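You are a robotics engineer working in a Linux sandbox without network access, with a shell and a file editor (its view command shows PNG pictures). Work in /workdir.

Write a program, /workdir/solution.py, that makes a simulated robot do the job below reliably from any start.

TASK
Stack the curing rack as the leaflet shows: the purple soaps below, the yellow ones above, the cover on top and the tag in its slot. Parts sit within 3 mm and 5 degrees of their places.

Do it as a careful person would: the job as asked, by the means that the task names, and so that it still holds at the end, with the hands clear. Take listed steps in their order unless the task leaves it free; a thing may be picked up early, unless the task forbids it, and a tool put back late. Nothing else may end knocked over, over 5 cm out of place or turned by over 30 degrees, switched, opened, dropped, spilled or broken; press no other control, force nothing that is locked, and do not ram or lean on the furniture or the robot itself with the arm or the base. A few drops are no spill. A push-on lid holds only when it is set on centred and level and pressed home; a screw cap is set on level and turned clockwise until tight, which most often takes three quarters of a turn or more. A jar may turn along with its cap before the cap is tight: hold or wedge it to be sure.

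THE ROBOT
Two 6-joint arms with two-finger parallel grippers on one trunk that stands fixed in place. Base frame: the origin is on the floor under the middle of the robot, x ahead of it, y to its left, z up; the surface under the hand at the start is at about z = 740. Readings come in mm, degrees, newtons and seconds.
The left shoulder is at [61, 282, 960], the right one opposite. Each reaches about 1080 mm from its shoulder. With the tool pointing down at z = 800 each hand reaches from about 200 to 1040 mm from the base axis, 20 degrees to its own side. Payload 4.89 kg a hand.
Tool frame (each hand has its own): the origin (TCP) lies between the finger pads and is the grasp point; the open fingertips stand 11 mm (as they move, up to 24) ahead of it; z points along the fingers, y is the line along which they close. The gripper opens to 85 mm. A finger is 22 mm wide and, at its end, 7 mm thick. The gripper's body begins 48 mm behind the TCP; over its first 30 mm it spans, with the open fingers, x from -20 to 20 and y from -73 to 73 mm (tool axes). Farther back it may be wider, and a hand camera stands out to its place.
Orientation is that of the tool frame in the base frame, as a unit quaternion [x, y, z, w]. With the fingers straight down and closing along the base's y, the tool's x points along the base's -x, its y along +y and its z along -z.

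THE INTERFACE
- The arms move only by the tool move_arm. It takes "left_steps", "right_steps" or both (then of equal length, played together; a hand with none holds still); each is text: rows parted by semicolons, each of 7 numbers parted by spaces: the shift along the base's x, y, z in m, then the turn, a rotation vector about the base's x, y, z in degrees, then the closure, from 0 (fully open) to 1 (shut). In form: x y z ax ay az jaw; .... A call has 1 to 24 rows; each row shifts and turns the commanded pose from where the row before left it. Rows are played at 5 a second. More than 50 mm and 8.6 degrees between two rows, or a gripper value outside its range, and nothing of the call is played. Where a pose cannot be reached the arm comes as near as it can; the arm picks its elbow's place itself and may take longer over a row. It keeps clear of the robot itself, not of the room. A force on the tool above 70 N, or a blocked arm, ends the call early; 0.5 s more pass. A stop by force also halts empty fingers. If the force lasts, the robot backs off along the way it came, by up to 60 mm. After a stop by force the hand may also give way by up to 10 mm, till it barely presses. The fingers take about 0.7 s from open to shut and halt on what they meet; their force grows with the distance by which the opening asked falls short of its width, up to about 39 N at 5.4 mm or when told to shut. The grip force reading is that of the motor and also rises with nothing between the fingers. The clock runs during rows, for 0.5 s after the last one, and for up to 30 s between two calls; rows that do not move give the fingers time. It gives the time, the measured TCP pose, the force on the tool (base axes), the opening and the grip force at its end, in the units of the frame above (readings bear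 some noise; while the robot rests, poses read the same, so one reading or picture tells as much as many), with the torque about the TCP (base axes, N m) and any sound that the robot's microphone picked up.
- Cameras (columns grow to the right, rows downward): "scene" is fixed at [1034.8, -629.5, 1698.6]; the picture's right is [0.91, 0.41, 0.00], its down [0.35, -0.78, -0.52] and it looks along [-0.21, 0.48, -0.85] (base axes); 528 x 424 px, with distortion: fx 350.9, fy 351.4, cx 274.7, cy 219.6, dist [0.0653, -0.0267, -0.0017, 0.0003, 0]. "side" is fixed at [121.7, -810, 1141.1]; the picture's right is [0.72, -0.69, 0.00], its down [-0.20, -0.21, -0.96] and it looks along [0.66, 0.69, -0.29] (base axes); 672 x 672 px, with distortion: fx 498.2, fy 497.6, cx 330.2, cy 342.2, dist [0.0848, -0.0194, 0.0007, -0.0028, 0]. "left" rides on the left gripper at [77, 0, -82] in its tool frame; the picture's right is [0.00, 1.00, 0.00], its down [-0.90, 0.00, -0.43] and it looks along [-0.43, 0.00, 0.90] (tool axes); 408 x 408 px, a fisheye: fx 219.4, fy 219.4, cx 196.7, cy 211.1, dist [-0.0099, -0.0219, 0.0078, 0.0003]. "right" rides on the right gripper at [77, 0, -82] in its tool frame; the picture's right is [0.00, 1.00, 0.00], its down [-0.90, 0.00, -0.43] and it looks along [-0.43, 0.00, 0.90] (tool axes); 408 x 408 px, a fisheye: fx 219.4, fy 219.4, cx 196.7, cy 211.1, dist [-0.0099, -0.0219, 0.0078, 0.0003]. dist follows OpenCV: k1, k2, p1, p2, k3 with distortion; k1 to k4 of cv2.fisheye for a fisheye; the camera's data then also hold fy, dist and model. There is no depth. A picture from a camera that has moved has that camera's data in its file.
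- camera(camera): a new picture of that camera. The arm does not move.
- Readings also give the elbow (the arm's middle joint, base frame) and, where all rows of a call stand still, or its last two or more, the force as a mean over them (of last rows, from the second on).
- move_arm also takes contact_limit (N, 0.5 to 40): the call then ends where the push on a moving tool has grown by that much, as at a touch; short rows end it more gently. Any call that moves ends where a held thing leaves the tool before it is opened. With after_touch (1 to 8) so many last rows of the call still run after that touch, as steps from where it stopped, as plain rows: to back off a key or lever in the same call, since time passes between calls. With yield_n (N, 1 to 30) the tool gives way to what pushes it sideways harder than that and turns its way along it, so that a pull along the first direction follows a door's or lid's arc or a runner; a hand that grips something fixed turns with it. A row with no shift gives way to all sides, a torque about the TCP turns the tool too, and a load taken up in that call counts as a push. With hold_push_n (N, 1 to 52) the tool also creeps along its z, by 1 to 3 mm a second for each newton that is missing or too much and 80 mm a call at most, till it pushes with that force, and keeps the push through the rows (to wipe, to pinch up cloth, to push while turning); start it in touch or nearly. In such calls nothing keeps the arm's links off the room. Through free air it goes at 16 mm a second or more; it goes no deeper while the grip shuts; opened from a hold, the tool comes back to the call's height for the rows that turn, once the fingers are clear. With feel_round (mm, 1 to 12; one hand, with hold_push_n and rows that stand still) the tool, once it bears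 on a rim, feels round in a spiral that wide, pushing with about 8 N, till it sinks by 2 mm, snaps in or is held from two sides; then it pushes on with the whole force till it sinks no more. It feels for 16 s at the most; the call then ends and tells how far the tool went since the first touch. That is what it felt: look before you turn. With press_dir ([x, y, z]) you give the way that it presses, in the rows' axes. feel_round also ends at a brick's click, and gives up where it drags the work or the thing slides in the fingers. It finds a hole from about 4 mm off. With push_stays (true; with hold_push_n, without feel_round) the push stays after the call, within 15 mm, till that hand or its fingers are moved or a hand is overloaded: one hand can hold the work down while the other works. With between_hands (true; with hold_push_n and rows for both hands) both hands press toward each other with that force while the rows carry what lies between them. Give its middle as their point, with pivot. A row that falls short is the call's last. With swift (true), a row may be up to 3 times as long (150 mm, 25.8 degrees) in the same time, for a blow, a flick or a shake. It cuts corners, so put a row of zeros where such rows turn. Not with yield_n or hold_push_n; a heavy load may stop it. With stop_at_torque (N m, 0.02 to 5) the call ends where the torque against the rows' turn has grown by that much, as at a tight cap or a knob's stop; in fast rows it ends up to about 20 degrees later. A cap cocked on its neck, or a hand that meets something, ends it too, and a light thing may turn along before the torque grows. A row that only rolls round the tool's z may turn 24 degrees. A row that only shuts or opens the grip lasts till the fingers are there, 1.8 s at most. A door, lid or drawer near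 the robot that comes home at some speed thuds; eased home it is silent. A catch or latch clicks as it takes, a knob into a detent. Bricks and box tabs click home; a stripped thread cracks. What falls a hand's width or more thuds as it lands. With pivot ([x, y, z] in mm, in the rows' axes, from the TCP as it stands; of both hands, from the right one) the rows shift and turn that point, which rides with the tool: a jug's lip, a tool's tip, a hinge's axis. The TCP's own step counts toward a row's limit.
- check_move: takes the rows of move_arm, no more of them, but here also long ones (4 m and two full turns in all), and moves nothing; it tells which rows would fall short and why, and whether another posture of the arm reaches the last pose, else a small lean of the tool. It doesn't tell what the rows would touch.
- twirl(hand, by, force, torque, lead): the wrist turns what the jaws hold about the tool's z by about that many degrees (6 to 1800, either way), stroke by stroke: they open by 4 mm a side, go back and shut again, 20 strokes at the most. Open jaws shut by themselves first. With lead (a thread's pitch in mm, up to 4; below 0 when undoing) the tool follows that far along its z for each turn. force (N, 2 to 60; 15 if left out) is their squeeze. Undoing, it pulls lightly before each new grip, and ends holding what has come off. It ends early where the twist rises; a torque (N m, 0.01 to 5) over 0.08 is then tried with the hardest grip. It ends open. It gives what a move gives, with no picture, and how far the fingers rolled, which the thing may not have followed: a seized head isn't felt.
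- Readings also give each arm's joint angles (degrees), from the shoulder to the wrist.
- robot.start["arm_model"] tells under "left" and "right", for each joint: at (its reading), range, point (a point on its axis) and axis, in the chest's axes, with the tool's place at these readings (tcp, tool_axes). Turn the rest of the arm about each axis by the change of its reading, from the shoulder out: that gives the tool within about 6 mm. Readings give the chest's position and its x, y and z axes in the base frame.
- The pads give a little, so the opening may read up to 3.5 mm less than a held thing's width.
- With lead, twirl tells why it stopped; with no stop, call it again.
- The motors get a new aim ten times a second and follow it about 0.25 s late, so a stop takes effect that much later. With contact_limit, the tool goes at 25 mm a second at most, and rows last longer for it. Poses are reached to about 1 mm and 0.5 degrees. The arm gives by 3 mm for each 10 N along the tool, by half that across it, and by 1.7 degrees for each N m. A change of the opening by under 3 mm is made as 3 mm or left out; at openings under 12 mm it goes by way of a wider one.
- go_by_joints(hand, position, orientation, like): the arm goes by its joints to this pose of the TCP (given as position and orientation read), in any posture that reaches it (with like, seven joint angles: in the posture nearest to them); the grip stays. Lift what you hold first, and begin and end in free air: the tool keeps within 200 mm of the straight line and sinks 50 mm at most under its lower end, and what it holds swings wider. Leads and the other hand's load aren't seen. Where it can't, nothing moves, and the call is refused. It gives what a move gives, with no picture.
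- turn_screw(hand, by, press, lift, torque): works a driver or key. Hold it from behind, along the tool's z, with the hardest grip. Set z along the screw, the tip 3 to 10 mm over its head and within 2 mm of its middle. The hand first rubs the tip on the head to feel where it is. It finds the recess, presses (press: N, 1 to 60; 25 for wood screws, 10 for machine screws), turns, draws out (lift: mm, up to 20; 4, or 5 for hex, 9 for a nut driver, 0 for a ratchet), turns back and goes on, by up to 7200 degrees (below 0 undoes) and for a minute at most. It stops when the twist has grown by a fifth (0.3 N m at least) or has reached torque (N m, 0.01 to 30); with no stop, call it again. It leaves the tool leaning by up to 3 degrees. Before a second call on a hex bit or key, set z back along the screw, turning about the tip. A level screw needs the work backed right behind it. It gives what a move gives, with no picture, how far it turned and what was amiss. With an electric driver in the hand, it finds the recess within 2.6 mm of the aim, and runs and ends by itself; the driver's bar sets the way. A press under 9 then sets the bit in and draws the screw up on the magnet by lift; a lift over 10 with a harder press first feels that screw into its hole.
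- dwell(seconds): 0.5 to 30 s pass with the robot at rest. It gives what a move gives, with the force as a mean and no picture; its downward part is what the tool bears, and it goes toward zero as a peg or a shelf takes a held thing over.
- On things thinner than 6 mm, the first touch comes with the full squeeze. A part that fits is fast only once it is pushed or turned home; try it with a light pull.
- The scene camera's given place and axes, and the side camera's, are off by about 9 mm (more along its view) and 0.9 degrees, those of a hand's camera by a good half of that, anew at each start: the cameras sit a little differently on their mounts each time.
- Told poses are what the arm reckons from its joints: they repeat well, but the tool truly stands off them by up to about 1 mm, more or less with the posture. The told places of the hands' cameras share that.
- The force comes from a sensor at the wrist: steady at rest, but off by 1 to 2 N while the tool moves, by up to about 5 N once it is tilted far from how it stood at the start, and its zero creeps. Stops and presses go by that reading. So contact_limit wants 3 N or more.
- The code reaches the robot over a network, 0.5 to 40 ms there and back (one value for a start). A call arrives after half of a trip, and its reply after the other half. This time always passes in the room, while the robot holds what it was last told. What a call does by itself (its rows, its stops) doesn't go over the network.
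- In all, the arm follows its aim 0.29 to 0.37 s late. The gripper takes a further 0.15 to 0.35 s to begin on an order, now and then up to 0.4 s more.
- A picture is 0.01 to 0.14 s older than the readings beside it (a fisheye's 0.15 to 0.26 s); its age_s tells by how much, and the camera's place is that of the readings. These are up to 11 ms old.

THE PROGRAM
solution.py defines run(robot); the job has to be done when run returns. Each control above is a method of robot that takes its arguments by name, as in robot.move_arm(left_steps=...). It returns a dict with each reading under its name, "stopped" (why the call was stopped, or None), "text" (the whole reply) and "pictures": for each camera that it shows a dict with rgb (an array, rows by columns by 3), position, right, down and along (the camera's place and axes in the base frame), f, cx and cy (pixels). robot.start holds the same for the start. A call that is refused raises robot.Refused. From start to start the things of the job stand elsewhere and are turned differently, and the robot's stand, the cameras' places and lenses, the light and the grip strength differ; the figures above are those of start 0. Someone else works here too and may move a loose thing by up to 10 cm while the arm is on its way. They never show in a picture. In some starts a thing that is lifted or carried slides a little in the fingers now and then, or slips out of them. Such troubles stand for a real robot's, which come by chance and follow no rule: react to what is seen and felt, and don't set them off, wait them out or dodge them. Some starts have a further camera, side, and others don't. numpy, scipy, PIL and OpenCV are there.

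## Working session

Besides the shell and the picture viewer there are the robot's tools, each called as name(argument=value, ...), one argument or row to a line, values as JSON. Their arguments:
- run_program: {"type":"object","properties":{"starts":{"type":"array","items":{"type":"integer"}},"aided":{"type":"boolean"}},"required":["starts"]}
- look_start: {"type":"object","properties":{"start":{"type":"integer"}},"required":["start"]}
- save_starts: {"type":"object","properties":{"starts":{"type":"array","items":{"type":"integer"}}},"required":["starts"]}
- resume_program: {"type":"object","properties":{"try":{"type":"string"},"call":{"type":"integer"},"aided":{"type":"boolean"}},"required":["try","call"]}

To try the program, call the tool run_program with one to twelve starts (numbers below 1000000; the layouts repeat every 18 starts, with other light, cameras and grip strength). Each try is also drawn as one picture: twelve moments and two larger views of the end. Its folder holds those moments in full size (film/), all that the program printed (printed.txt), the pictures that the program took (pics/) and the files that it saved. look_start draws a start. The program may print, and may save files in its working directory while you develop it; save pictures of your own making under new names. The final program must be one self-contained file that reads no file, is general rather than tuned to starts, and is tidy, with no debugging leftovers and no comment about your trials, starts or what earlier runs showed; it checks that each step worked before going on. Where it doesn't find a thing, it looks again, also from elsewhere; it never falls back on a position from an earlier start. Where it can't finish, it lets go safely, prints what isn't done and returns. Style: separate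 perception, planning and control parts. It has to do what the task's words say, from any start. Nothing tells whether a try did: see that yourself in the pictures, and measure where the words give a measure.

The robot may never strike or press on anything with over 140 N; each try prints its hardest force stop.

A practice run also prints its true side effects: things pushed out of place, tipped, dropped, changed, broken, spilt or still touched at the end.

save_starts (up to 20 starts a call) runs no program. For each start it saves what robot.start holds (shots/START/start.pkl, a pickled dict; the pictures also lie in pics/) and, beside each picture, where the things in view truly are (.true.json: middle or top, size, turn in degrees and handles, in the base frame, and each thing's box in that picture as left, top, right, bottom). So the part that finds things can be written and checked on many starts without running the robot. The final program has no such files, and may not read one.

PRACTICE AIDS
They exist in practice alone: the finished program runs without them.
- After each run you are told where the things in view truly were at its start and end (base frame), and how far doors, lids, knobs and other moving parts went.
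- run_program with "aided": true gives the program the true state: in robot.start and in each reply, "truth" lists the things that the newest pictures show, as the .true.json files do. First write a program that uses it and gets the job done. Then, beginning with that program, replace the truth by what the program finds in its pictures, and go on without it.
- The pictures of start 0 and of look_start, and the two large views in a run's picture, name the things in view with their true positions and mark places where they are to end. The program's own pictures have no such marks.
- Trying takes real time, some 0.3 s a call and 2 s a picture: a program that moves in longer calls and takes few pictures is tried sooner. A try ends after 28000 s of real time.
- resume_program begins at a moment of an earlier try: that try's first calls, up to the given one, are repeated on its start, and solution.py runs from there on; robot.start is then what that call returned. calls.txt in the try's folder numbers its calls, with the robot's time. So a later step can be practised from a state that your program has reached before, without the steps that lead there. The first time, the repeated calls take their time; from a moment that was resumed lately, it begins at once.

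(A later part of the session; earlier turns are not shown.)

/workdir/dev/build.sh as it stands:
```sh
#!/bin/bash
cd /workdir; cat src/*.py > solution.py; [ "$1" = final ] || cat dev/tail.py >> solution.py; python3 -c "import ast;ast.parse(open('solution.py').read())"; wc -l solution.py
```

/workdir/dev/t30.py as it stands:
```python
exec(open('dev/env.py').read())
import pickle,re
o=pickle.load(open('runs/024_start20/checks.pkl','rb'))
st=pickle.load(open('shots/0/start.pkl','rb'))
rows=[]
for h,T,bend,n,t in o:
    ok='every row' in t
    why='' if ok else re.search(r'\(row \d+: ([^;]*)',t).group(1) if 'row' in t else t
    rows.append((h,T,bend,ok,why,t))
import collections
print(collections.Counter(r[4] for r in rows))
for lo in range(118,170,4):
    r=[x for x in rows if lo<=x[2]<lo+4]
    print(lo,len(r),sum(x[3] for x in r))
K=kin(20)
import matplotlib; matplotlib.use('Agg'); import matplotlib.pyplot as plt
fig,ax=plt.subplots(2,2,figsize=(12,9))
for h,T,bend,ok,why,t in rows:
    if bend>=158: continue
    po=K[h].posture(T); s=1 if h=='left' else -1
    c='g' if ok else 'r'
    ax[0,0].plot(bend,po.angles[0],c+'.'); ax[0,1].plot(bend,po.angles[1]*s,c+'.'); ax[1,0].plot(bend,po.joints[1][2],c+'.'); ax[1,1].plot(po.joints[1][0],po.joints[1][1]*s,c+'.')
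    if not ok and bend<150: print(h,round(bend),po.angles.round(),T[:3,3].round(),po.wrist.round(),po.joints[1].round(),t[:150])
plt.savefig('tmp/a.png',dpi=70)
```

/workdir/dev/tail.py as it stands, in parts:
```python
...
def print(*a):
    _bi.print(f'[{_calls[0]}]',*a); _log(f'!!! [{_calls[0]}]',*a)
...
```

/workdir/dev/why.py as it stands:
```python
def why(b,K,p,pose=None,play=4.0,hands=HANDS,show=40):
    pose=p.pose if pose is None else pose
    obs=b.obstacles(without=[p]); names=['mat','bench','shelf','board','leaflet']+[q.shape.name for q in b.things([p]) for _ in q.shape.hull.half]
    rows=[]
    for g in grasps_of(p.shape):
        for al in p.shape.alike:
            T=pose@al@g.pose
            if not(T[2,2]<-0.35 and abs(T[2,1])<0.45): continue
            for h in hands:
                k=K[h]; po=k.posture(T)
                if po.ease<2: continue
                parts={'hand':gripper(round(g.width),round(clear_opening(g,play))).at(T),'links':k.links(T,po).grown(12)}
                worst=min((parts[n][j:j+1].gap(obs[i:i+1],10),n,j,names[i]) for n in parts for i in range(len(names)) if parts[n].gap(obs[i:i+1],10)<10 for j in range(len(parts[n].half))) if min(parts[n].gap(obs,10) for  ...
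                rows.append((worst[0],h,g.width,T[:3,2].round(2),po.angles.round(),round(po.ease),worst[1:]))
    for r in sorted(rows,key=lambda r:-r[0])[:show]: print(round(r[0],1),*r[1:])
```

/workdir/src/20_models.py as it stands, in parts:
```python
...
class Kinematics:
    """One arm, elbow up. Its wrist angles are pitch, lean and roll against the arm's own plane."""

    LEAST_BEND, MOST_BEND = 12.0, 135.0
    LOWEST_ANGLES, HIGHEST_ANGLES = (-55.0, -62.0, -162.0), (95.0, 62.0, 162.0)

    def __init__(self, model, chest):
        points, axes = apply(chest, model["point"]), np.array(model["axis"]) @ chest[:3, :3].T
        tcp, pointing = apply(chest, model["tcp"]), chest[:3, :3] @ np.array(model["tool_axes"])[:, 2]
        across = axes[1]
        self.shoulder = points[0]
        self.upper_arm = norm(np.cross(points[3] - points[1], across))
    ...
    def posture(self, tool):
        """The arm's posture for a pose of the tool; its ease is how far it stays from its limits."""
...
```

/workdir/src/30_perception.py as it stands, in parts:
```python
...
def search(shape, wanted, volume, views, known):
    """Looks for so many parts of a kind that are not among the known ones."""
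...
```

```bash
cd /workdir && python3 - <<'E'
s=open('dev/t30.py').read()
s=s[:s.index('import matplotlib')]+'''
for h,T,bend,ok,why,t in sorted(rows,key=lambda r:r[2]):
    po=K[h].posture(T)
    if not ok and bend<157: print(h,round(bend),po.angles.round(),T[:3,3].round(),po.wrist.round(),po.joints[1].round(),t[22:60].split('(')[0], re.search(r'short by [^;]*',t).group(0))
'''
open('dev/t30.py','w').write(s)
E
python3 dev/t30.py | tail -n +15
```

```text
right 139 [  0. -58. -74.] [ 428. -271.  820.] [318. -98. 949.] [ 305. -265.  949.] short: row 13  short by 5.0 mm and 1.0 degrees
right 139 [  65.   34. -122.] [ 474. -751.  798.] [ 283. -629.  883.] [ 143. -637.  793.] short: row 11, 12, 13  short by 45.0 mm and 6.0 degrees
right 143 [ 46.  52. 120.] [313.  26. 788.] [ 281. -190.  892.] [ 265. -340.  820.] short: row 13  short by 5.0 mm and 3.0 degrees
left 145 [  56.   -8. -159.] [372.  24. 798.] [222. 159. 931.] [247. 302. 847.] hort: row 13  short by 25.0 mm and 6.0 degrees
left 147 [ 69.  -3. -39.] [414. 721. 811.] [287. 534. 898.] [153. 573. 805.] hort: row 10, 11, 12, 13  short by 5.0 mm and 1.0 degrees
left 148 [-28.  -1.  -5.] [227. 434. 895.] [ 275.  537. 1109.] [ 115.  523. 1156.] hort: row 12, 13  short by 11.0 mm and 3.0 degrees
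right 148 [-50. -33.  70.] [ 176. -468.  827.] [ 370. -406.  957.] [ 258. -504. 1034.] short: row 13  short by 28.0 mm and 7.0 degrees
left 148 [ 54. -12. -48.] [465. 687. 793.] [317. 557. 933.] [173. 584. 852.] hort: row 12, 13  short by 4.0 mm and 1.0 degrees
left 149 [-30.  28.  88.] [183. 437. 889.] [ 320.  363. 1074.] [ 197.  464. 1124.] hort: row 13  short by 4.0 mm and 1.0 degrees
left 150 [ 48. -50. -99.] [501. 251. 793.] [325. 381. 897.] [214. 481. 823.] hort: row 13  short by 19.0 mm and 5.0 degrees
left 150 [-34.   8. 113.] [196. 398. 858.] [ 322.  453. 1058.] [ 174.  508. 1113.] hort: row 12, 13  short by 16.0 mm and 6.0 degrees
right 151 [  59.  -44. -136.] [ 313. -675.  821.] [ 306. -449.  910.] [ 181. -520.  823.] short: row 12, 13  short by 10.0 mm and 2.0 degrees
left 151 [  4. -19. 151.] [175.  57. 784.] [ 213.  128. 1012.] [ 218.  295. 1006.] hort: row 12, 13  short by 21.0 mm and 3.0 degrees
right 151 [-13.   9.  31.] [ 216. -290.  900.] [ 257. -342. 1133.] [ 124. -440. 1156.] short: row 11, 12, 13  short by 6.0 mm and 1.0 degrees
right 151 [ 68.   0. -15.] [ 409. -636.  802.] [ 267. -462.  892.] [ 140. -518.  799.] short: row 11, 12, 13  short by 43.0 mm and 6.0 degrees
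left 152 [-36.  26. -72.] [177. 333. 787.] [246. 181. 963.] [ 232.  336. 1022.] hort: row 11, 12, 13  short by 13.0 mm and 7.0 degrees
right 152 [-53. -54.  12.] [ 215. -414.  810.] [ 235. -189.  895.] [ 238. -335.  975.] short: row 13  short by 18.0 mm and 4.0 degrees
right 152 [ -54.    2. -120.] [ 171. -312.  771.] [ 346. -399.  913.] [ 238. -498.  994.] short: row 13  short by 12.0 mm and 7.0 degrees
right 152 [ -28.    0. -107.] [ 180. -351.  889.] [ 254. -435. 1103.] [  96. -459. 1150.] short: row 10, 11, 12, 13  short by 20.0 mm and 10.0 degrees
right 153 [ 43. -54. 144.] [ 226. -697.  797.] [ 307. -493.  899.] [ 159. -529.  830.] short: row 12, 13  short by 52.0 mm and 9.0 degrees
left 154 [  1. -57. -82.] [166. -11. 790.] [255. 173. 921.] [226. 337. 919.] hort: row 12, 13  short by 18.0 mm and 3.0 degrees
left 154 [-0.  1. 67.] [227. 302. 896.] [ 228.  299. 1138.] [ 118.  425. 1138.] hort: row 13  short by 4.0 mm and 0.0 degrees
right 154 [  34.   30. -109.] [181.  15. 771.] [ 170. -154.  944.] [ 192. -310.  889.] short: row 11, 12, 13  short by 18.0 mm and 3.0 degrees
right 155 [ 66. -29. 116.] [ 338. -399.  793.] [ 143. -285.  879.] [ 103. -419.  788.] short: row 11, 12, 13  short by 34.0 mm and 7.0 degrees
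right 156 [ -5.  -7. -57.] [ 187. -491.  885.] [ 222. -505. 1124.] [  66. -444. 1134.] short: row 10, 11, 12, 13  short by 6.0 mm and 2.0 degrees
right 156 [-28.  12.  24.] [ 233. -347.  877.] [ 206. -467. 1085.] [  57. -407. 1133.] short: row 9, 10, 11, 12, 13  short by 13.0 mm and 5.0 degrees
left 156 [-42. -21.  84.] [260. 322. 868.] [ 261.  495. 1037.] [ 107.  499. 1103.] hort: row 9, 10, 11, 12, 13  short by 6.0 mm and 3.0 degrees
right 157 [ 43. -44. -41.] [ 361. -587.  826.] [ 320. -386.  954.] [ 199. -480.  886.] short: row 13  short by 8.0 mm and 1.0 degrees
```

```bash
cd /workdir && sed -i 's/LEAST_BEND, MOST_BEND = 12.0, 135.0/LEAST_BEND, MOST_BEND = 12.0, 146.0/' src/20_models.py && nproc && (python3 dev/sim.py 020_start20 022_start25 022_start26 > tmp/s1.txt 2>&1 & python3 dev/gen.py 10 11 > tmp/s2.txt 2>&1 & python3 dev/gen.py 30 31 > tmp/s3.txt 2>&1 ; wait); tail -n 5 tmp/s1.txt tmp/s2.txt tmp/s3.txt; cat dev/tail.py
```

```text
2
==> tmp/s1.txt <==
020_start20 ok 20 77s 
022_start25 ok 20 88s b2
022_start26 ok 22 82s 

==> tmp/s2.txt <==
10 [606. 462.] FAIL 4 92s b1 | !no purple soap can be brought to its place.@ | b1 | !no purple soap can be brought to its place.@ | b1 | !no purple soap can be brought to its place.@ | b1 | !no purple soap can be brought to its place.@ | b1 | !no purple soap can be brought to its place.@ | b1 | !no purple soap can be brought to its place.@

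==> tmp/s3.txt <==
30 [577. 471.] ok 21 82s b2


# ---- dev logging ----
import pickle as _pk, time as _tm, sys as _sys, traceback as _tb, builtins as _bi
np.set_printoptions(suppress=True,precision=2,linewidth=200)
_n=[len(__import__('glob').glob('v*.pkl'))]; _calls=[0]; _t0=_tm.time(); _deep=[0]
def _log(*a):
    with open('log.txt','a') as f: _bi.print(*a,file=f)
def print(*a):
    _bi.print(f'[{_calls[0]}]',*a); _log(f'!!! [{_calls[0]}]',*a)
def _v(self):
    picture = self.robot.camera(camera=self.hand)["pictures"][self.hand]; _calls[0]+=1
    _pk.dump(dict(picture=picture,hand=self.hand,tool=self.tool,opening=self.opening,mount=self.mount.error.copy(),clock=self.readings['clock']),open(f'v{_n[0]:03d}.pkl','wb'))
    v=View(picture, self.mount, self.tool, self.opening); v.n=_n[0]; _n[0]+=1
    return v
Arm.view=_v
_sight=sight; _k=[0]
def sight(part,views,others,spread,axes=np.eye(3)):
    r=_sight(part,views,others,spread,axes); d=difference(part.pose,r.pose)
    if len(views)==1 and not _deep[0]:
        view=views[0]
        _log(f'     v{view.n} {part.shape.name}: e{r.edges:.2f} c{r.colour:.2f} n{r.count}',axes.T@d[0],axes.T@d[1])
        _pk.dump(dict(part=(part.shape.name,part.pose,r.pose),things=[(p.shape.name,p.pose) for p in others if p is not part],spread=spread,axes=axes),open(f's{view.n:03d}_{part.shape.name.split()[0]}.pkl','wb'))
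    return r
_sih=sight_in_hand
def sight_in_hand(part,view,others):
    r=_sih(part,view,others); d=difference(part.pose,r.pose); axes=view.tool[:3,:3]
    _log(f'     v{view.n} hand {part.shape.name}: e{r.edges:.2f} c{r.colour:.2f} n{r.count}','' if r.pose is part.pose else f'SLID {axes.T@d[0]} {axes.T@d[1]}')
    _pk.dump(dict(part=(part.shape.name,part.pose,r.pose),things=[(p.shape.name,p.pose) for p in others if p is not part],axes=axes),open(f's{view.n:03d}_hand.pkl','wb'))
    return r
_gone=gone
def gone(part,views,others):
    on,b=colour_shown(part,views,others); l=np.mean(on or [0])-np.mean(b or [0])
    if len(on)>=80 and l<0.5: _log(f'     gone? v{views[0].n} {part.shape.name} {part.position.round()} n{len(on)} l{l:.2f}')
    return _gone(part,views,others)
def _dump(bench,name):
    inv={id(p):s.name for s,p in bench.seated.items()}
    _pk.dump(dict(mat=bench.mat.pose,parts=[(p.shape.name,p.pose,inv.get(id(p))) for p in bench.parts],stands=[(p.shape.name,p.pose) for p in bench.stands]),open(name,'wb'))
_ts=take_stock
def take_stock(bench,views):
    before={id(p):(p,p.pose) for p in bench.parts}; _dump(bench,f'b{views[0].n:03d}_before.pkl')
    _deep[0]+=1; _ts(bench,views); _deep[0]-=1
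    _dump(bench,f'b{views[0].n:03d}_after.pkl')
    _log(f'stock [{_calls[0]}] v{views[0].n}-{views[-1].n} lacking',{s.name:c for s,c in bench.lacking().items()},'stands',len(bench.stands))
    if before:
        for p,pose in before.values():
            if p not in bench.parts: _log('   lost',p.shape.name,pose[:3,3].round())
            elif norm(p.position-pose[:3,3])>3: _log('   shifted',p.shape.name,pose[:3,3].round(),(p.position-pose[:3,3]).round(1))
        for p in bench.parts:
            if id(p) not in before: _log('   new',p.shape.name,p.position.round(),p.pose[2,:3])
_rs=review_seats
def review_seats(bench,views,seats):
    _dump(bench,f'r{views[0].n:03d}.pkl'); line=[]
    for seat in seats:
        part=bench.seated[seat]; sh=nearest_views(part,views); s=_sight(part,sh,bench.things(),(3,)*6); line.append(f'{seat.name[:1]}{seat.name[-1]} e{s.edges:.2f} c{s.colour:.2f} n{s.count} %.1f/%.1f'%misfit(part,s.pose))
    _deep[0]+=1; r=_rs(bench,views,seats); _deep[0]-=1
    _log(f'review v{views[0].n}',[s.name for s in r],' | '.join(line)); return r
_cal=calibrate
def calibrate(mount,part,views):
    r=_cal(mount,part,views); _log('calibrated',round(r,2),len(views),mount.error); return r
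_nm=Planner.next_move
def _next(self,seats):
    t=_tm.process_time(); _dump(self.bench,f'p{_n[0]:03d}.pkl'); m=_nm(self,seats)
    if m: _log(f'move [{_calls[0]}] t{_tm.time()-_t0:.0f}',m.part.shape.name,m.part.position.round(),m.seat and m.seat.name,m.pick.hand,m.pick.grasp.width,m.pick.tool[:3,2],m.place.tool[:3,2],f'cpu{_tm.process_time()-t:.0f}')
    return m
Planner.next_move=_next
_lower=Job.lower
def _lo(self,arm,pose,depth,offsets,leeway):
    for o in offsets:
        _h[0]=None; r=_lower(self,arm,pose,depth,[o],leeway); _log('   lower',o.round(1),r,'at',None if _h[0] is None else _h[0][0]-pose[:3,3],_h[0] and _h[0][1],'w',arm.opening)
        if r: return True
    return False
Job.lower=_lo
_h=[None]; _slide=Arm.slide
def _sl(self,goal,step=12.0,limit=None):
    r=_slide(self,goal,step,limit)
    if step==1.5 and self.load is not None: _h[0]=(self.load.position.copy(),self.reading('ft_force'))
    return r
Arm.slide=_sl
_run=run
def run(robot):
    class R:
        start=robot.start; Refused=robot.Refused
        def camera(s,**k): return robot.camera(**k)
        def move_arm(s,**k):
            r=robot.move_arm(**k); _calls[0]+=1
            if r['stopped'] and 'as much as was asked' not in r['stopped']: _log(f'   stop [{_calls[0]}]',r['stopped'][:200])
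            for line in r['text'].split('\n'):
                if 'heard' in line: _log(f'   sound [{_calls[0]}]',line[line.index('heard'):][:120])
            return r
    try: _run(R())
    except Exception: print(_tb.format_exc())
    _log('end',_calls[0],round(_tm.time()-_t0))
```

```bash
cd /workdir && cat src/30_perception.py
```

```text
# ======================================================================================
# Perception: pictures in, poses of parts out
# ======================================================================================

def ramp(values, low, high):
    return np.clip((values - low) / (high - low), 0, 1)


def sample(image, pixels):
    """The image's values between its pixels, zero outside of it."""
    flat = np.asarray(pixels, np.float32).reshape(-1, 2)
    padded = np.concatenate([flat, np.zeros((-len(flat) % 1024 + 1024, 2), np.float32)])
    values = cv2.remap(image, padded.reshape(-1, 1024, 2), None, cv2.INTER_LINEAR)
    return values.reshape(len(padded), -1)[:len(flat)].reshape(pixels.shape[:-1] + image.shape[2:])


def colour_maps(rgb):
    """How much each pixel looks like each of the kit's colours; the mat gives the white balance."""
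    smooth = cv2.GaussianBlur(rgb, (0, 0), 0.6)
    logs = np.log(smooth + 4)
    red, blue, bright = logs[..., 0] - logs[..., 1], logs[..., 2] - logs[..., 1], smooth.max(2)
    mat = (np.abs(red + 0.24) < 0.13) & (np.abs(blue + 0.1) < 0.17) & (bright > 45)
    level = 110.0
    if mat.sum() > 2000:
        red, blue = red - 0.22 - np.median(red[mat]), blue - 0.10 - np.median(blue[mat])
        level = np.median(bright[mat])
    lit, warm = ramp(bright, 0.15 * level, 0.3 * level), ramp(red, -0.12, -0.04)
    maps = np.empty((GREEN + 1,) + red.shape, np.float32)
    maps[RED] = lit * ramp(red + 0.3 * blue, 0.16, 0.26)
    teal = lit * ramp(-red, 0.29, 0.39) * ramp(blue, -0.35, -0.2)
    maps[TEAL] = cv2.morphologyEx(teal, cv2.MORPH_CLOSE, np.ones((9, 9)))
    maps[PURPLE] = lit * warm * ramp(blue, -0.02, 0.1) * ramp(bright, 0.35 * level, 0.55 * level)
    maps[YELLOW] = lit * warm * ramp(-blue - 2.2 * red, 0.12, 0.35) * ramp(-blue, 0.18, 0.3)
    maps[GREEN] = lit * (1 - warm) * ramp(blue, -0.35, -0.25) * (1 - maps[TEAL])
    return maps


class Mount:
    """How a camera truly sits against where it is told to be."""

    def __init__(self):
        self.error = np.zeros(6)
        self.calibrated = False

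    def pose(self, error=None):
        error = self.error if error is None else error
        return frame(error[:3], turn(error[3:]))


class View:
    """One picture. For a hand's camera it also knows where the hand's own fingers hide things."""

    FIELD = np.radians(59.0)

    def __init__(self, picture, mount, tool=None, opening=FULL_OPENING):
        axes = np.column_stack([picture["right"], picture["down"], picture["along"]])
        self.told = frame(picture["position"], Rotation.from_matrix(axes).as_matrix())
        self.mount, self.tool = mount, tool
        self.focal = np.array([picture["f"], picture.get("fy", picture["f"])], float)
        self.centre = np.array([picture["cx"], picture["cy"]], float)
        self.fisheye = picture.get("model") == "fisheye"
        self.lens = np.concatenate([np.ravel(picture.get("dist", [])), np.zeros(5)])[:5]
        rgb = np.asarray(picture["rgb"], np.float32)
        self.colours = colour_maps(rgb)
        self.tones = cv2.GaussianBlur(np.sqrt(rgb + 10), (0, 0), 0.7)
        self.own = Boxes.join([] if tool is None else [fingers(round(opening)).at(tool), PALM.at(tool)])

    @property
    def pose(self):
        return self.told @ self.mount.pose()

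    @property
    def eye(self):
        return self.pose[:3, 3]

    def project(self, points, pose=None):
        """The pixels of points; far outside the picture for those that are out of view."""
        pose = self.pose if pose is None else pose
        local = (points - pose[:3, 3]) @ pose[:3, :3]
        off_axis = np.maximum(norm(local[..., :2]), 1e-9)
        angle = np.arctan2(off_axis, local[..., 2])
        k = self.lens
        if self.fisheye:
            s = angle ** 2
            radius = angle * (1 + s * (k[0] + s * (k[1] + s * (k[2] + s * k[3]))))
        else:
            s = np.tan(np.minimum(angle, 0.9)) ** 2
            radius = np.where(angle < 0.9, np.sqrt(s) * (1 + s * (k[0] + s * (k[1] + s * k[4]))), 10.0)
        return self.centre + self.focal * local[..., :2] * (radius / off_axis)[..., None]

    def covers(self, points, margin=2.0):
        """Which points lie in the picture and are not behind the hand's own fingers."""
        pixels, rays = self.project(points), unit(points - self.eye)
        size = np.array(self.tones.shape[1::-1])
        inside = (pixels > 3).all(1) & (pixels < size - 4).all(1) & (rays @ self.pose[:3, 2] > np.cos(self.FIELD))
        hidden = self.own.grown(margin).cast(self.eye, rays, np.zeros(len(self.own.half), bool))[0]
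        return inside & (hidden > norm(points - self.eye))

    def open_area(self):
        """A mask of the pixels that show the room and not the hand."""
        height, width = self.tones.shape[:2]
        mask = np.ones((height, width), np.float32)
        if self.tool is not None:
            pixels = np.stack(np.meshgrid(np.arange(width), np.arange(height)), -1)
            mask[norm((pixels - self.centre) / self.focal) > self.FIELD - 0.03] = 0
            weights = np.linspace(0, 1, 5)[:, None, None, None]
            for corners in self.own.grown(3.0).corners().reshape(-1, 8, 3):
                points = (corners[:, None] * weights + corners * (1 - weights)).reshape(-1, 3)
                cv2.fillConvexPoly(mask, cv2.convexHull(self.project(points).astype(np.int32)), 0)
        return mask


class Scene:
    """Parts gathered for casting rays at them."""

    def __init__(self, parts):
        self.boxes = Boxes.join(part.shape.boxes.at(part.pose) for part in parts)
        self.round = np.concatenate([part.shape.round for part in parts])
        self.colours = np.concatenate([part.shape.colours for part in parts] + [[-1]])

    def cast(self, eye, points):
        """Depth, colour and normal of what is first met on the way to each point."""
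        depth, which, normal = self.boxes.cast(eye, unit(points - eye), self.round)
        return np.minimum(depth, 1e4), self.colours[which], normal


def visible_edges(part, view, others):
    """The points of a part's edges that a view should show, the ways across them in the picture,
    and whether the part's tell-tale colour begins there (1), ends there (-1) or neither (0)."""
    eye = view.eye
    outline = part.shape.outline(apply(inverse(part.pose), eye))
    outline = outline[view.covers(apply(part.pose, outline[:, 0]))]
    points, tangents = apply(part.pose, outline[:, 0]), outline[:, 1] @ part.pose[:3, :3].T
    distance = norm(points - eye)
    sideways = np.cross(tangents, unit(points - eye))
    aside = unit(sideways) * (0.7 * distance / view.focal[0])[:, None]
    scene = Scene([part] + [other for other in others if other is not part])
    one, other = scene.cast(eye, points + aside), scene.cast(eye, points - aside)
    differs = (one[1] != other[1]) | ((one[2] * other[2]).sum(1) < 0.9) | (np.abs(one[0] - other[0]) > 12)
    keep = differs & (scene.cast(eye, points)[0] > distance - 0.8) & (norm(sideways) > 0.25)
    pixels = view.project(points)
    across = unit(view.project(points + 0.1 * tangents) - pixels)[:, ::-1] * (1, -1)
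    across *= np.sign((across * (view.project(points + aside) - pixels)).sum(1))[:, None]
    begins = (one[1] == part.shape.key).astype(int) - (other[1] == part.shape.key)
    return part.shape.rounded(outline[keep], apply(inverse(part.pose), eye)), across[keep], begins[keep]


class Trace:
    """The contrast that a view shows along lines across the expected edges of a part.

    Neighbouring lines err alike, so all of a view's lines together count as WORTH at the most.
    """

    STEP = 0.5
    WORTH = 40

    def __init__(self, part, view, others, reach):
        self.part, self.view = part, view
        self.local, self.across, begins = visible_edges(part, view, others)
        self.pixels = view.project(apply(part.pose, self.local))
        self.slack = np.maximum(0.8, 0.5 * view.focal[0] / norm(apply(part.pose, self.local) - view.eye))
        self.worth = np.full(len(self.local), self.WORTH / max(len(self.local), 100))
        self.offsets = np.arange(-reach - 0.5, reach + 0.6, self.STEP)
        steps = np.arange(-reach - 1.5, reach + 1.6, self.STEP)
        lines = self.pixels[:, None] + steps[:, None] * self.across[:, None]
        along = self.across[:, None, ::-1] * (1, -1)
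        tones = sum(sample(view.tones, lines + shift * along) for shift in (-1, 0, 1)) / 3
        self.contrast = norm(tones[:, 4:] - tones[:, :-4])
        lines, colour = lines[:, 2:-2], view.colours[part.shape.key]
        step = sample(colour, lines + 2 * self.across[:, None]) - sample(colour, lines - 2 * self.across[:, None])
        self.support = np.where(begins[:, None] != 0, 0.2 + 0.8 * ramp(begins[:, None] * step, 0.05, 0.4), 1.0)

    def offsets_for(self, pose, camera=None):
        """How far the edges would lie from where they were expected, for other poses."""
        return ((self.view.project(apply(pose, self.local), camera) - self.pixels) * self.across).sum(1)

    def peaks(self, reach):
        """The offset of the likeliest edge on each line, and a weight: zero where there is none."""
        before, at, after = self.contrast[:, :-2], self.contrast[:, 1:-1], self.contrast[:, 2:]
        offsets = self.offsets[1:-1]
        merit = self.support[:, 1:-1] * at * (at >= before) * (at > after) * np.exp(-(offsets / reach) ** 2)
        rows, best = np.arange(len(at)), merit.argmax(1)
        before, at, after = before[rows, best], at[rows, best], after[rows, best]
        fine = 0.5 * self.STEP * (before - after) / np.minimum(before + after - 2 * at, -1e-6)
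        weight = ramp(at, 0.25, 1.2) * self.support[rows, best + 1] * (merit[rows, best] > 0)
        return offsets[best] + np.clip(fine, -0.5, 0.5), weight


Fit = namedtuple("Fit", "pose share count")


def varied(pose, change, axes):
    return moved(pose, axes @ change[:3], axes @ change[3:])


def align(part, views, others, spread, axes):
    """Searches within the spread for the pose whose edges meet the most contrast."""
    traces = [Trace(part, view, others, 14) for view in views]
    contrast = np.concatenate([trace.contrast for trace in traces])
    if len(contrast) < 10:
        return part.pose
    merit = np.concatenate([trace.support for trace in traces]) * contrast / (contrast + 1.0)
    slopes = np.column_stack([np.concatenate([t.offsets_for(varied(part.pose, step, axes)) for t in traces])
                              for step in 0.1 * np.diag(spread)]) / 0.1
    rows = np.arange(len(merit))[::1 + len(merit) // 300]
    dice = np.random.default_rng(0)
    elite = np.zeros((1, 6))
    for width, blur in ((1.0, 3.0), (0.4, 2.0), (0.2, 1.0), (0.08, 0.5), (0.04, 0.5)):
        smooth = cv2.GaussianBlur(merit, (21, 1), blur)
        tries = np.concatenate([elite, elite[dice.integers(len(elite), size=900)] + width * dice.normal(size=(900, 6))])
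        columns = np.rint((tries @ slopes[rows].T - traces[0].offsets[0]) / Trace.STEP).astype(int)
        scores = smooth[rows, np.clip(columns, 0, merit.shape[1] - 1)].mean(1) - 0.002 * (tries ** 2).sum(1)
        elite = tries[np.argsort(-scores)[:12]]
    return varied(part.pose, elite[0] * spread, axes)


def fit(part, views, others, spread, axes=np.eye(3), search=True):
    """Fits a part to the edges in views. `spread`: how far off it may be, along and about the axes."""
    spread = np.asarray(spread, float)
    trial = Part(part.shape, part.pose)
    others = [other for other in others if other is not part]
    if search:
        trial.pose = align(trial, views, others, spread, axes)
    for reach in (2.5, 1.5, 1.2):
        traces = [Trace(trial, view, others, 3) for view in views]
        seen, weight = (np.concatenate(v) for v in zip(*(trace.peaks(reach) for trace in traces)))
        if len(seen) < 10:
            return Fit(part.pose, 0.0, len(seen))
        slopes = np.column_stack([np.concatenate([t.offsets_for(varied(trial.pose, step, axes)) for t in traces])
                                  for step in 0.01 * np.eye(6)]) / 0.01
        strayed = np.concatenate([axes.T @ v for v in difference(part.pose, trial.pose)])
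        change, worth = np.zeros(6), np.concatenate([trace.worth for trace in traces])
        for _ in range(6):
            trust = worth * weight / (1 + ((slopes @ change - seen) / (0.35 * reach)) ** 2) ** 2
            change = np.linalg.solve(slopes.T * trust @ slopes + np.diag(spread ** -2),
                                     slopes.T @ (trust * seen) - strayed / spread ** 2)
        trial.pose = varied(trial.pose, change, axes)
    slack = np.concatenate([trace.slack for trace in traces])
    return Fit(trial.pose, np.mean((np.abs(slopes @ change - seen) < slack) & (weight > 0.1)), len(seen))


def calibrate(mount, part, views):
    """Finds the mount's error and the pose of a part that lies level on the mat from views of it.

    Returns the share of the part's edges that the views then bear out.
    """
    level_ = frame((*part.position[:2], BENCH_HEIGHT + MAT_THICKNESS), turn(heading(part.pose[:3, 0]) * Z))
    spread, values = np.array([5, 5, 9, 0.5, 0.5, 0.5, 30, 30, 0.8, 0.15, 0.15, 5]), np.zeros(12)

    def misses(guess):
        camera, pose = mount.pose(guess[:6]), varied(level_, guess[6:], np.eye(3))
        return np.concatenate([trace.offsets_for(pose, trace.view.told @ camera) for trace in traces]) - seen

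    mount.error, part.pose = values[:6], level_
    for doubt in ((6, 6, 8, 0.7, 0.7, 2), (3, 3, 3, 0.4, 0.4, 1), (1, 1, 1, 0.2, 0.2, 0.3)):
        traces = [Trace(Part(part.shape, fit(part, [view], [], doubt).pose), view, [], 3) for view in views]
        seen, weight = (np.concatenate(v) for v in zip(*(trace.peaks(1.5) for trace in traces)))
        worth = np.concatenate([trace.worth for trace in traces])
        for tolerance in (10.0, 5.0, 3.0, 2.0, 1.5, 1.5):
            miss = misses(values)
            slopes = np.column_stack([misses(values + step) - miss for step in 0.01 * np.eye(12)]) / 0.01
            trust = worth * weight / (1 + (miss / tolerance) ** 2) ** 2
            values = values - np.linalg.solve(slopes.T * trust @ slopes + np.diag(spread ** -2),
                                              slopes.T @ (trust * miss) + values / spread ** 2)
        mount.error, part.pose = values[:6], varied(level_, values[6:], np.eye(3))
    return np.mean((np.abs(misses(values)) < 1.0) & (weight > 0.1))


def colour_shown(part, views, others):
    """How much of its colour the views show at the part's visible marks: those on it and those beside it."""
    shape, shown = part.shape, ([], [])
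    alone, scene = Scene([part]), Scene([part] + [other for other in others if other is not part])
    for view in views:
        for marks, values in zip((shape.inside, shape.beside), shown):
            points = apply(part.pose, marks)
            points = points[view.covers(points)]
            depth, colour, _ = scene.cast(view.eye, points)
            expected = colour == shape.key
            if marks is shape.inside:
                expected &= depth > alone.cast(view.eye, points)[0] - 0.1
            else:
                expected = ~expected
            values.extend(sample(view.colours[shape.key], view.project(points[expected])))
    return shown


def likeness(part, views, others):
    """How much more of its colour the views show on a part than beside it."""
    on, beside = colour_shown(part, views, others)
    return np.mean(on or [0]) - np.mean(beside or [0])


def gone(part, views, others):
    """Whether views that ought to show a part well show something else there."""
    on, beside = colour_shown(part, views, others)
    return len(on) >= 80 and np.mean(on) - np.mean(beside or [0]) < (0.05 if part.shape is TAG else 0.25)


class Volume:
    """The colours that views agree on, on a grid over the bench. Where one sees the mat, there is air."""

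    def __init__(self, views, pose, half, heights, step, farthest):
        self.pose, self.heights, self.step = pose, np.asarray(heights, float), step
        self.xs, self.ys = (np.arange(-h, h, step) for h in half)
        self.colours = np.zeros((GREEN + 1, len(heights), len(self.xs), len(self.ys)), np.float32)
        self.seen = np.zeros_like(self.colours[0])
        grid = np.stack(np.meshgrid(self.xs, self.ys, [0.0], indexing="ij"), -1)[:, :, 0]
        for level_, height in enumerate(heights):
            points, total, empty = apply(pose, grid + height * Z), 0.3, 0.0
            for view in views:
                pixels = view.project(points)
                weight = sample(view.open_area, pixels) * ramp(-norm(points - view.eye) / farthest, -1, -0.7)
                weight *= 0.4 if view.tool is None else 1.0
                total = total + weight
                shown = np.array([weight * sample(image, pixels) for image in view.colours])
                self.colours[:, level_] += shown
                empty = np.maximum(empty, shown[GREEN])
            self.colours[:, level_] /= total
            self.seen[level_] = 1 - 0.3 / total
            self.colours[[RED, PURPLE, YELLOW], level_] *= 1 - 0.8 * empty

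    def matches(self, colour, inside, beside, yaws, count, apart):
        """The best places for a pattern of points, as (score, pose); none nearer to another than `apart`."""
        pad = int(norm(np.concatenate([inside, beside])[:, :2]).max() / self.step) + 2
        layers = np.pad(self.colours[colour], ((0, 0), (pad, pad), (pad, pad)))
        rows, columns = len(self.xs), len(self.ys)
        scores = np.zeros((len(yaws), rows, columns), np.float32)
        for score, yaw in zip(scores, yaws):
            for points, sign in ((inside, 1), (beside, -1)):
                cells = np.rint(points @ turn(yaw * Z).T / self.step).astype(int) + pad
                levels = np.abs(points[:, 2:] - self.heights).argmin(1)
                total = np.zeros_like(score)
                for k, (i, j, _) in zip(levels, cells):
                    total += layers[k, i:i + rows, j:j + columns]
                score += sign * total / len(points)
        best, found = scores.max(0), []
        for _ in range(count):
            i, j = np.unravel_index(best.argmax(), best.shape)
            place = frame((self.xs[i], self.ys[j], 0), turn(yaws[scores[:, i, j].argmax()] * Z))
            found.append((best[i, j], self.pose @ place))
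            best[np.hypot(self.xs[:, None] - self.xs[i], self.ys - self.ys[j]) < apart] = -1
        return found


def find_mat(views):
    """The pose of the mat's middle with its x away from the robot, or None where it isn't seen.

    It is the rectangle within reach that holds the most green and is seen to have none round it.
    """
    volume = Volume(views, frame((700, 0, BENCH_HEIGHT + MAT_THICKNESS)), (650, 1100), [0], 6.0, 4000)
    green = 2 * volume.colours[GREEN, 0] - volume.seen[0]
    in_reach = np.hypot(volume.xs[:, None] + volume.pose[0, 3], volume.ys) < 1050
    offsets = volume.step * (np.indices((175, 175)).transpose(1, 2, 0) - 87)
    found = []
    for yaw in np.arange(-90, 90, 1.0):
        outside = (np.abs(offsets @ turn(yaw * Z)[:2, :2]) - MAT_HALF).max(2)
        on, beside = ramp(-outside, -3, 3), ramp(outside, -3, 3) * (outside < 50)
        pattern = (on / on.sum() - beside / beside.sum()).astype(np.float32)
        scores = in_reach * cv2.filter2D(green, -1, pattern, borderType=cv2.BORDER_CONSTANT)
        i, j = np.unravel_index(scores.argmax(), scores.shape)
        found.append((scores[i, j], volume.pose @ frame((volume.xs[i], volume.ys[j], 0), turn(yaw * Z))))
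    score, pose = max(found, key=lambda match: match[0])
    if score < 0.3:
        return None
    return pose if pose[:2, 0] @ pose[:2, 3] > 0 else pose @ HALF_TURNS[2]


def proposals(shape, volume):
    """Poses in which a kind of part may be resting in a volume, the likeliest first."""
    found, above = [], 1e3 * Z
    for stance in shape.stances:
        scene = Scene([Part(shape, stance)])
        inside, beside = apply(stance, shape.inside), apply(stance, shape.beside)
        inside = inside[scene.cast(above, inside)[1] == shape.key]
        depth, colour, _ = scene.cast(above, beside)
        beside = beside[((colour != shape.key) | (depth > norm(beside - above))) & (beside[:, 2] > 3)]
        whole = 360 if shape is BASE else 1 if shape is POST and stance[2, 2] > 0.9 else 180
        yaws = np.arange(0, whole, 4 if shape in DECKS else 10)
        found += [(score, pose @ stance)
                  for score, pose in volume.matches(shape.key, inside - 3 * Z, beside - 3 * Z, yaws, 30, 10)]
    found.sort(key=lambda match: -match[0])
    return [pose for score, pose in found if score > max(0.04, 0.35 * found[0][0])]


def nearest_views(part, views, count=6):
    showing = [view for view in views if view.covers(apply(part.pose, part.shape.inside[:40])).mean() > 0.4]
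    return sorted(showing, key=lambda view: norm(view.eye - part.position))[:count]


class Sighting(namedtuple("Sighting", "shape pose edges colour count")):
    """A fitted pose, and how well the part's edges and its colour bear it out."""

    @property
    def merit(self):
        return self.edges + self.colour / 2

    @property
    def convincing(self):
        return self.merit > 0.85 or (self.edges > (0.3 if self.shape is TAG else 0.52) and self.colour > 0.2)


def sight(part, views, others, spread, axes=np.eye(3)):
    """Fits a part to views, from where it is believed to be and by a wider search, and keeps the better."""
    if not views:
        return Sighting(part.shape, part.pose, 0.0, 0.0, 0)
    others = [other for other in others if other is not part]
    sightings = []
    for search_ in (False, True):
        pose, share, count = fit(part, views, others, spread, axes, search_)
        if part.shape is POST:
            pose = moved(part.pose, pose[:3, 3] - part.position, np.degrees(cross(part.pose[:3, 2], pose[:3, 2])))
        sightings.append(Sighting(part.shape, pose, share, likeness(Part(part.shape, pose), views, others), count))
    return max(sightings, key=lambda sighting: sighting.merit)


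def resting_spread(shape):
    """How far a part may rest from a level pose that is roughly right."""
    tilt = 6.0 if shape in SOAPS else 1.5
    return (4, 4, 4, tilt, tilt, 3.0 if shape in DECKS else 6.0)


def search(shape, wanted, volume, views, known):
    """Looks for so many parts of a kind that are not among the known ones."""
    def free(part, others, overlap):
        return part.hull().gap(Boxes.join(other.hull() for other in others), 1.0) > -overlap

    waiting, found = [Part(shape, pose) for pose in proposals(shape, volume)], []
    for _ in range(6):
        alike = [other for other in known + found if other.shape is shape]
        waiting = [part for part in waiting if free(part, alike, 8.0)]
        batch, waiting = waiting[:wanted + 2], waiting[wanted + 2:]
        sightings = []
        for part in batch:
            chosen = nearest_views(part, views)
            part.pose = sight(part, chosen, known + found, resting_spread(shape)).pose
            sightings.append(sight(part, chosen, known + found, resting_spread(shape)))
        for sighting in sorted((s for s in sightings if s.convincing), key=lambda s: -s.merit):
            part = Part(shape, sighting.pose)
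            if len(found) < wanted and free(part, known + found, 3.0):
                found.append(part)
        if len(found) == wanted:
            break
    return found


def sight_at_rest(part, views, others, mat):
    """Fits a loose part; it is taken to lie level on the mat unless the views speak against that."""
    views, others = nearest_views(part, views), [other for other in others if other is not part]
    free = sight(part, views, others, np.array(resting_spread(part.shape)) / 2)
    axis = free.pose[:3, np.abs(free.pose[2, :3]).argmax()]
    level_ = moved(free.pose, spin=np.degrees(cross(axis * np.sign(axis[2]), Z)))
    level_ = moved(level_, (mat.position[2] - part.shape.hull.at(level_).corners()[:, 2].min()) * Z)
    flat = sight(Part(part.shape, level_), views, others, (2, 2, 0.1, 0.02, 0.02, 2))
    return flat if flat.merit > free.merit - (0.2 if part.shape is TAG else 0.06) else free


def sight_in_hand(part, view, others):
    """Fits a held part, which can only slide and swing between the pads.

    One view tells little of small slides, so the part is taken to lie as believed unless it clearly doesn't.
    """
    axes, others = view.tool[:3, :3], [other for other in others if other is not part]
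    _, share, count = fit(part, [view], others, (0.6, 1.0, 0.6, 0.4, 0.3, 0.4), axes, search=False)
    still = Sighting(part.shape, part.pose, share, likeness(part, [view], others), count)
    if still.edges > 0.78:
        return still
    slid = sight(part, [view], others, (5, 1.0, 5, 0.4, 1.0 if part.shape is POST else 6, 0.4), axes)
    shift, spin = (axes.T @ change for change in difference(part.pose, slid.pose))
    slid = slid._replace(pose=moved(part.pose, axes @ (shift * (1, 0, 1)), axes @ (spin * (0, 1, 0))))
    corners = part.shape.hull.corners()
    stride = norm(view.project(apply(slid.pose, corners)) - view.project(apply(part.pose, corners))).max()
    return slid if slid.edges > max(0.6, still.edges + 0.22) and stride > 2.5 else still


def stands_of(parts):
    """The holders that upright posts and an upright tag come in."""
    return [Part(HOLDERS[part.shape], part.pose @ (np.eye(4) if part.pose[2, 2] > 0 else HALF_TURNS[0]))
            for part in parts if part.shape in HOLDERS and abs(part.pose[2, 2]) > 0.95]


def misfit(part, pose):
    """How far a part is from a pose, in mm and in degrees, whichever of its like sides is up."""
    if part.shape is POST:
        angle = np.degrees(np.arccos(min(1.0, abs(part.pose[:3, 2] @ pose[:3, 2]))))
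    else:
        angle = min(norm(difference(part.pose, pose @ alike)[1]) for alike in part.shape.alike)
    return norm(part.position - pose[:3, 3]), angle


def astray(part, pose):
    """Whether a pose lies too far from the place where a part belongs."""
    distance, angle = misfit(part, pose)
    return distance > 2.8 or angle > 4.5


def volume_over(bench, views, floor=0.0):
    return Volume(views, bench.mat.pose @ frame((60, 0, floor)), (330, 620), np.arange(-6, 97, 6), 3.0, 650)


def follow_mat(bench, views):
    """Fits the mat to near views of it."""
    mat, pose = bench.mat, find_mat(views)
    mat.pose = mat.pose if pose is None else pose
    for spread in (12, 3):
        mat.pose = fit(mat, views[:12], [], (spread, spread, 1e-3, 1e-3, 1e-3, spread / 6)).pose


def follow_rack(bench, views):
    """Fits the rack by its top deck, and searches for it nearby if it has been moved."""
    deck = bench.top_deck()
    believed = deck.pose

    def fitted(pose):
        bench.shift(deck, min((pose @ alike for alike in deck.shape.alike),
                              key=lambda twin: norm(difference(believed, twin)[1])))
        for spread in (4, 1.5):
            seen = sight(deck, nearest_views(deck, views), bench.things(), (spread, spread, 0.5, 0.05, 0.05, spread / 2))
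            bench.shift(deck, seen.pose)
        return seen

    best = fitted(believed)
    if not best.convincing:
        volume = volume_over(bench, views, believed[2, 3] - bench.mat.position[2])
        near = [pose for pose in proposals(deck.shape, volume) if norm(pose[:3, 3] - believed[:3, 3]) < 200]
        best = max([best] + [fitted(pose) for pose in near[:6]], key=lambda seen: seen.merit)
    bench.shift(deck, best.pose if best.convincing else believed)


def review_seats(bench, views, seats):
    """Empties those of the seats whose parts the views clearly show astray or gone, and returns them."""
    emptied = []
    for seat in seats:
        part, others = bench.seated[seat], bench.things(without=[bench.seated[seat]])
        showing = nearest_views(part, views)
        if not showing:
            continue
        still = fit(part, showing, others, (0.8, 0.8, 0.5, 0.8, 0.8, 0.8), search=False)
        seen = sight(part, showing, others, (3, 3, 3, 3, 3, 3))
        if seen.convincing and seen.count > 100 and seen.edges > still.share + 0.2 and astray(part, seen.pose):
            part.pose = seen.pose
            del bench.seated[seat]
        elif gone(part, showing, others) and still.share < 0.5:
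            bench.forget(part)
        emptied += [] if seat in bench.seated else [seat]
    return emptied


def take_stock(bench, views):
    """Brings what is believed into line with the views, and searches for the parts that are lacking."""
    if bench.base:
        follow_rack(bench, views)
        review_seats(bench, views, bench.open_seats())
    for part in bench.loose():
        seen = sight_at_rest(part, views, bench.things(), bench.mat)
        part.pose = seen.pose
        if not seen.convincing:
            bench.forget(part)
    lacking, new = bench.lacking(), []
    volume = volume_over(bench, views) if lacking else None
    for shape, count in lacking.items():
        found = search(shape, count, volume, views, bench.parts)
        bench.parts += found
        new += found
    for part in new:
        part.pose = sight_at_rest(part, views, bench.things() + stands_of(new), bench.mat).pose
    for tag in bench.loose(TAG):
        if tag.pose[:3, 0] @ bench.mat.pose[:3, 0] < 0:
            tag.pose = tag.pose @ HALF_TURNS[2]
    bench.stands += [stand for stand in stands_of(new)
                     if all(norm(stand.position - other.position) > 15 for other in bench.stands)]
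```

```bash
cd /workdir && cat dev/t26.py && python3 dev/t26.py 10 2>&1 | tail -30; grep -n "^10 \|^30 " tmp/g0.txt tmp/g1.txt | cut -c1-200
```

```text
exec(open("dev/gen.py").read().rsplit("if __name__",1)[0]); exec(open("dev/why.py").read())
def plot(b,path='tmp/a.png'):
    im=np.full((520,1300,3),230,np.uint8); I=inverse(b.mat.pose)
    for p in [b.mat]+b.things():
        col={MAT:(150,190,150),PURPLE_SOAP:(220,120,170),YELLOW_SOAP:(60,210,220),POST:(40,40,180),TAG:(160,150,0)}.get(p.shape,(90,140,190))
        for c in p.hull().corners().reshape(-1,8,3):
            q=apply(I,c); h=cv2.convexHull(np.int32(np.c_[650-q[:,1],290-q[:,0]])); cv2.fillConvexPoly(im,h,col); cv2.polylines(im,[h],True,(0,0,0),1)
    cv2.imwrite(path,im)
b,n=generate(int(sys.argv[1])); Job.PATIENCE=1; job=dry(b,n,True); plot(b); K=kin(n); hands=[h for h,a in job.arms.items() if a.mount.calibrated]
w=b.waiting(); P=Planner(b,K,hands)
for p in b.loose(w[0].shape):
    print(apply(inverse(b.mat.pose),p.position).round(),p.pose[2,:3],len(P.picks(p)))
    if not P.picks(p): why(b,K,p,play=2,hands=hands,show=5)
for s in w: print(s.name,len(P.places(p,b.place_of(s))))
FAIL 4 15s tag l2 0/0 | pur l26 15/15 | pur l80 45/45 | pur l80 45/45 | b1 | !no purple soap can be brought to its place.@
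[-173.  300.   13.] [0.12 0.98 0.14] 3
purple soap 2 42
tmp/g0.txt:6:10 [606. 462.] FAIL 4 15s !no purple soap can be brought to its place.@ | !no purple soap can be brought to its place.@ | !no purple soap can be brought to its place.@ | !no purple soap c
tmp/g0.txt:16:30 [577. 471.] FAIL 4 9s !no purple soap can be brought to its place.@ | !no purple soap can be brought to its place.@ | !no purple soap can be brought to its place.@ | !no purple soap c
```

```bash
cd /workdir && dev/build.sh && python3 -c "import ast;ast.parse(open('solution.py').read())" && wc -l solution.py
```

```text
2148 solution.py
2148 solution.py
```

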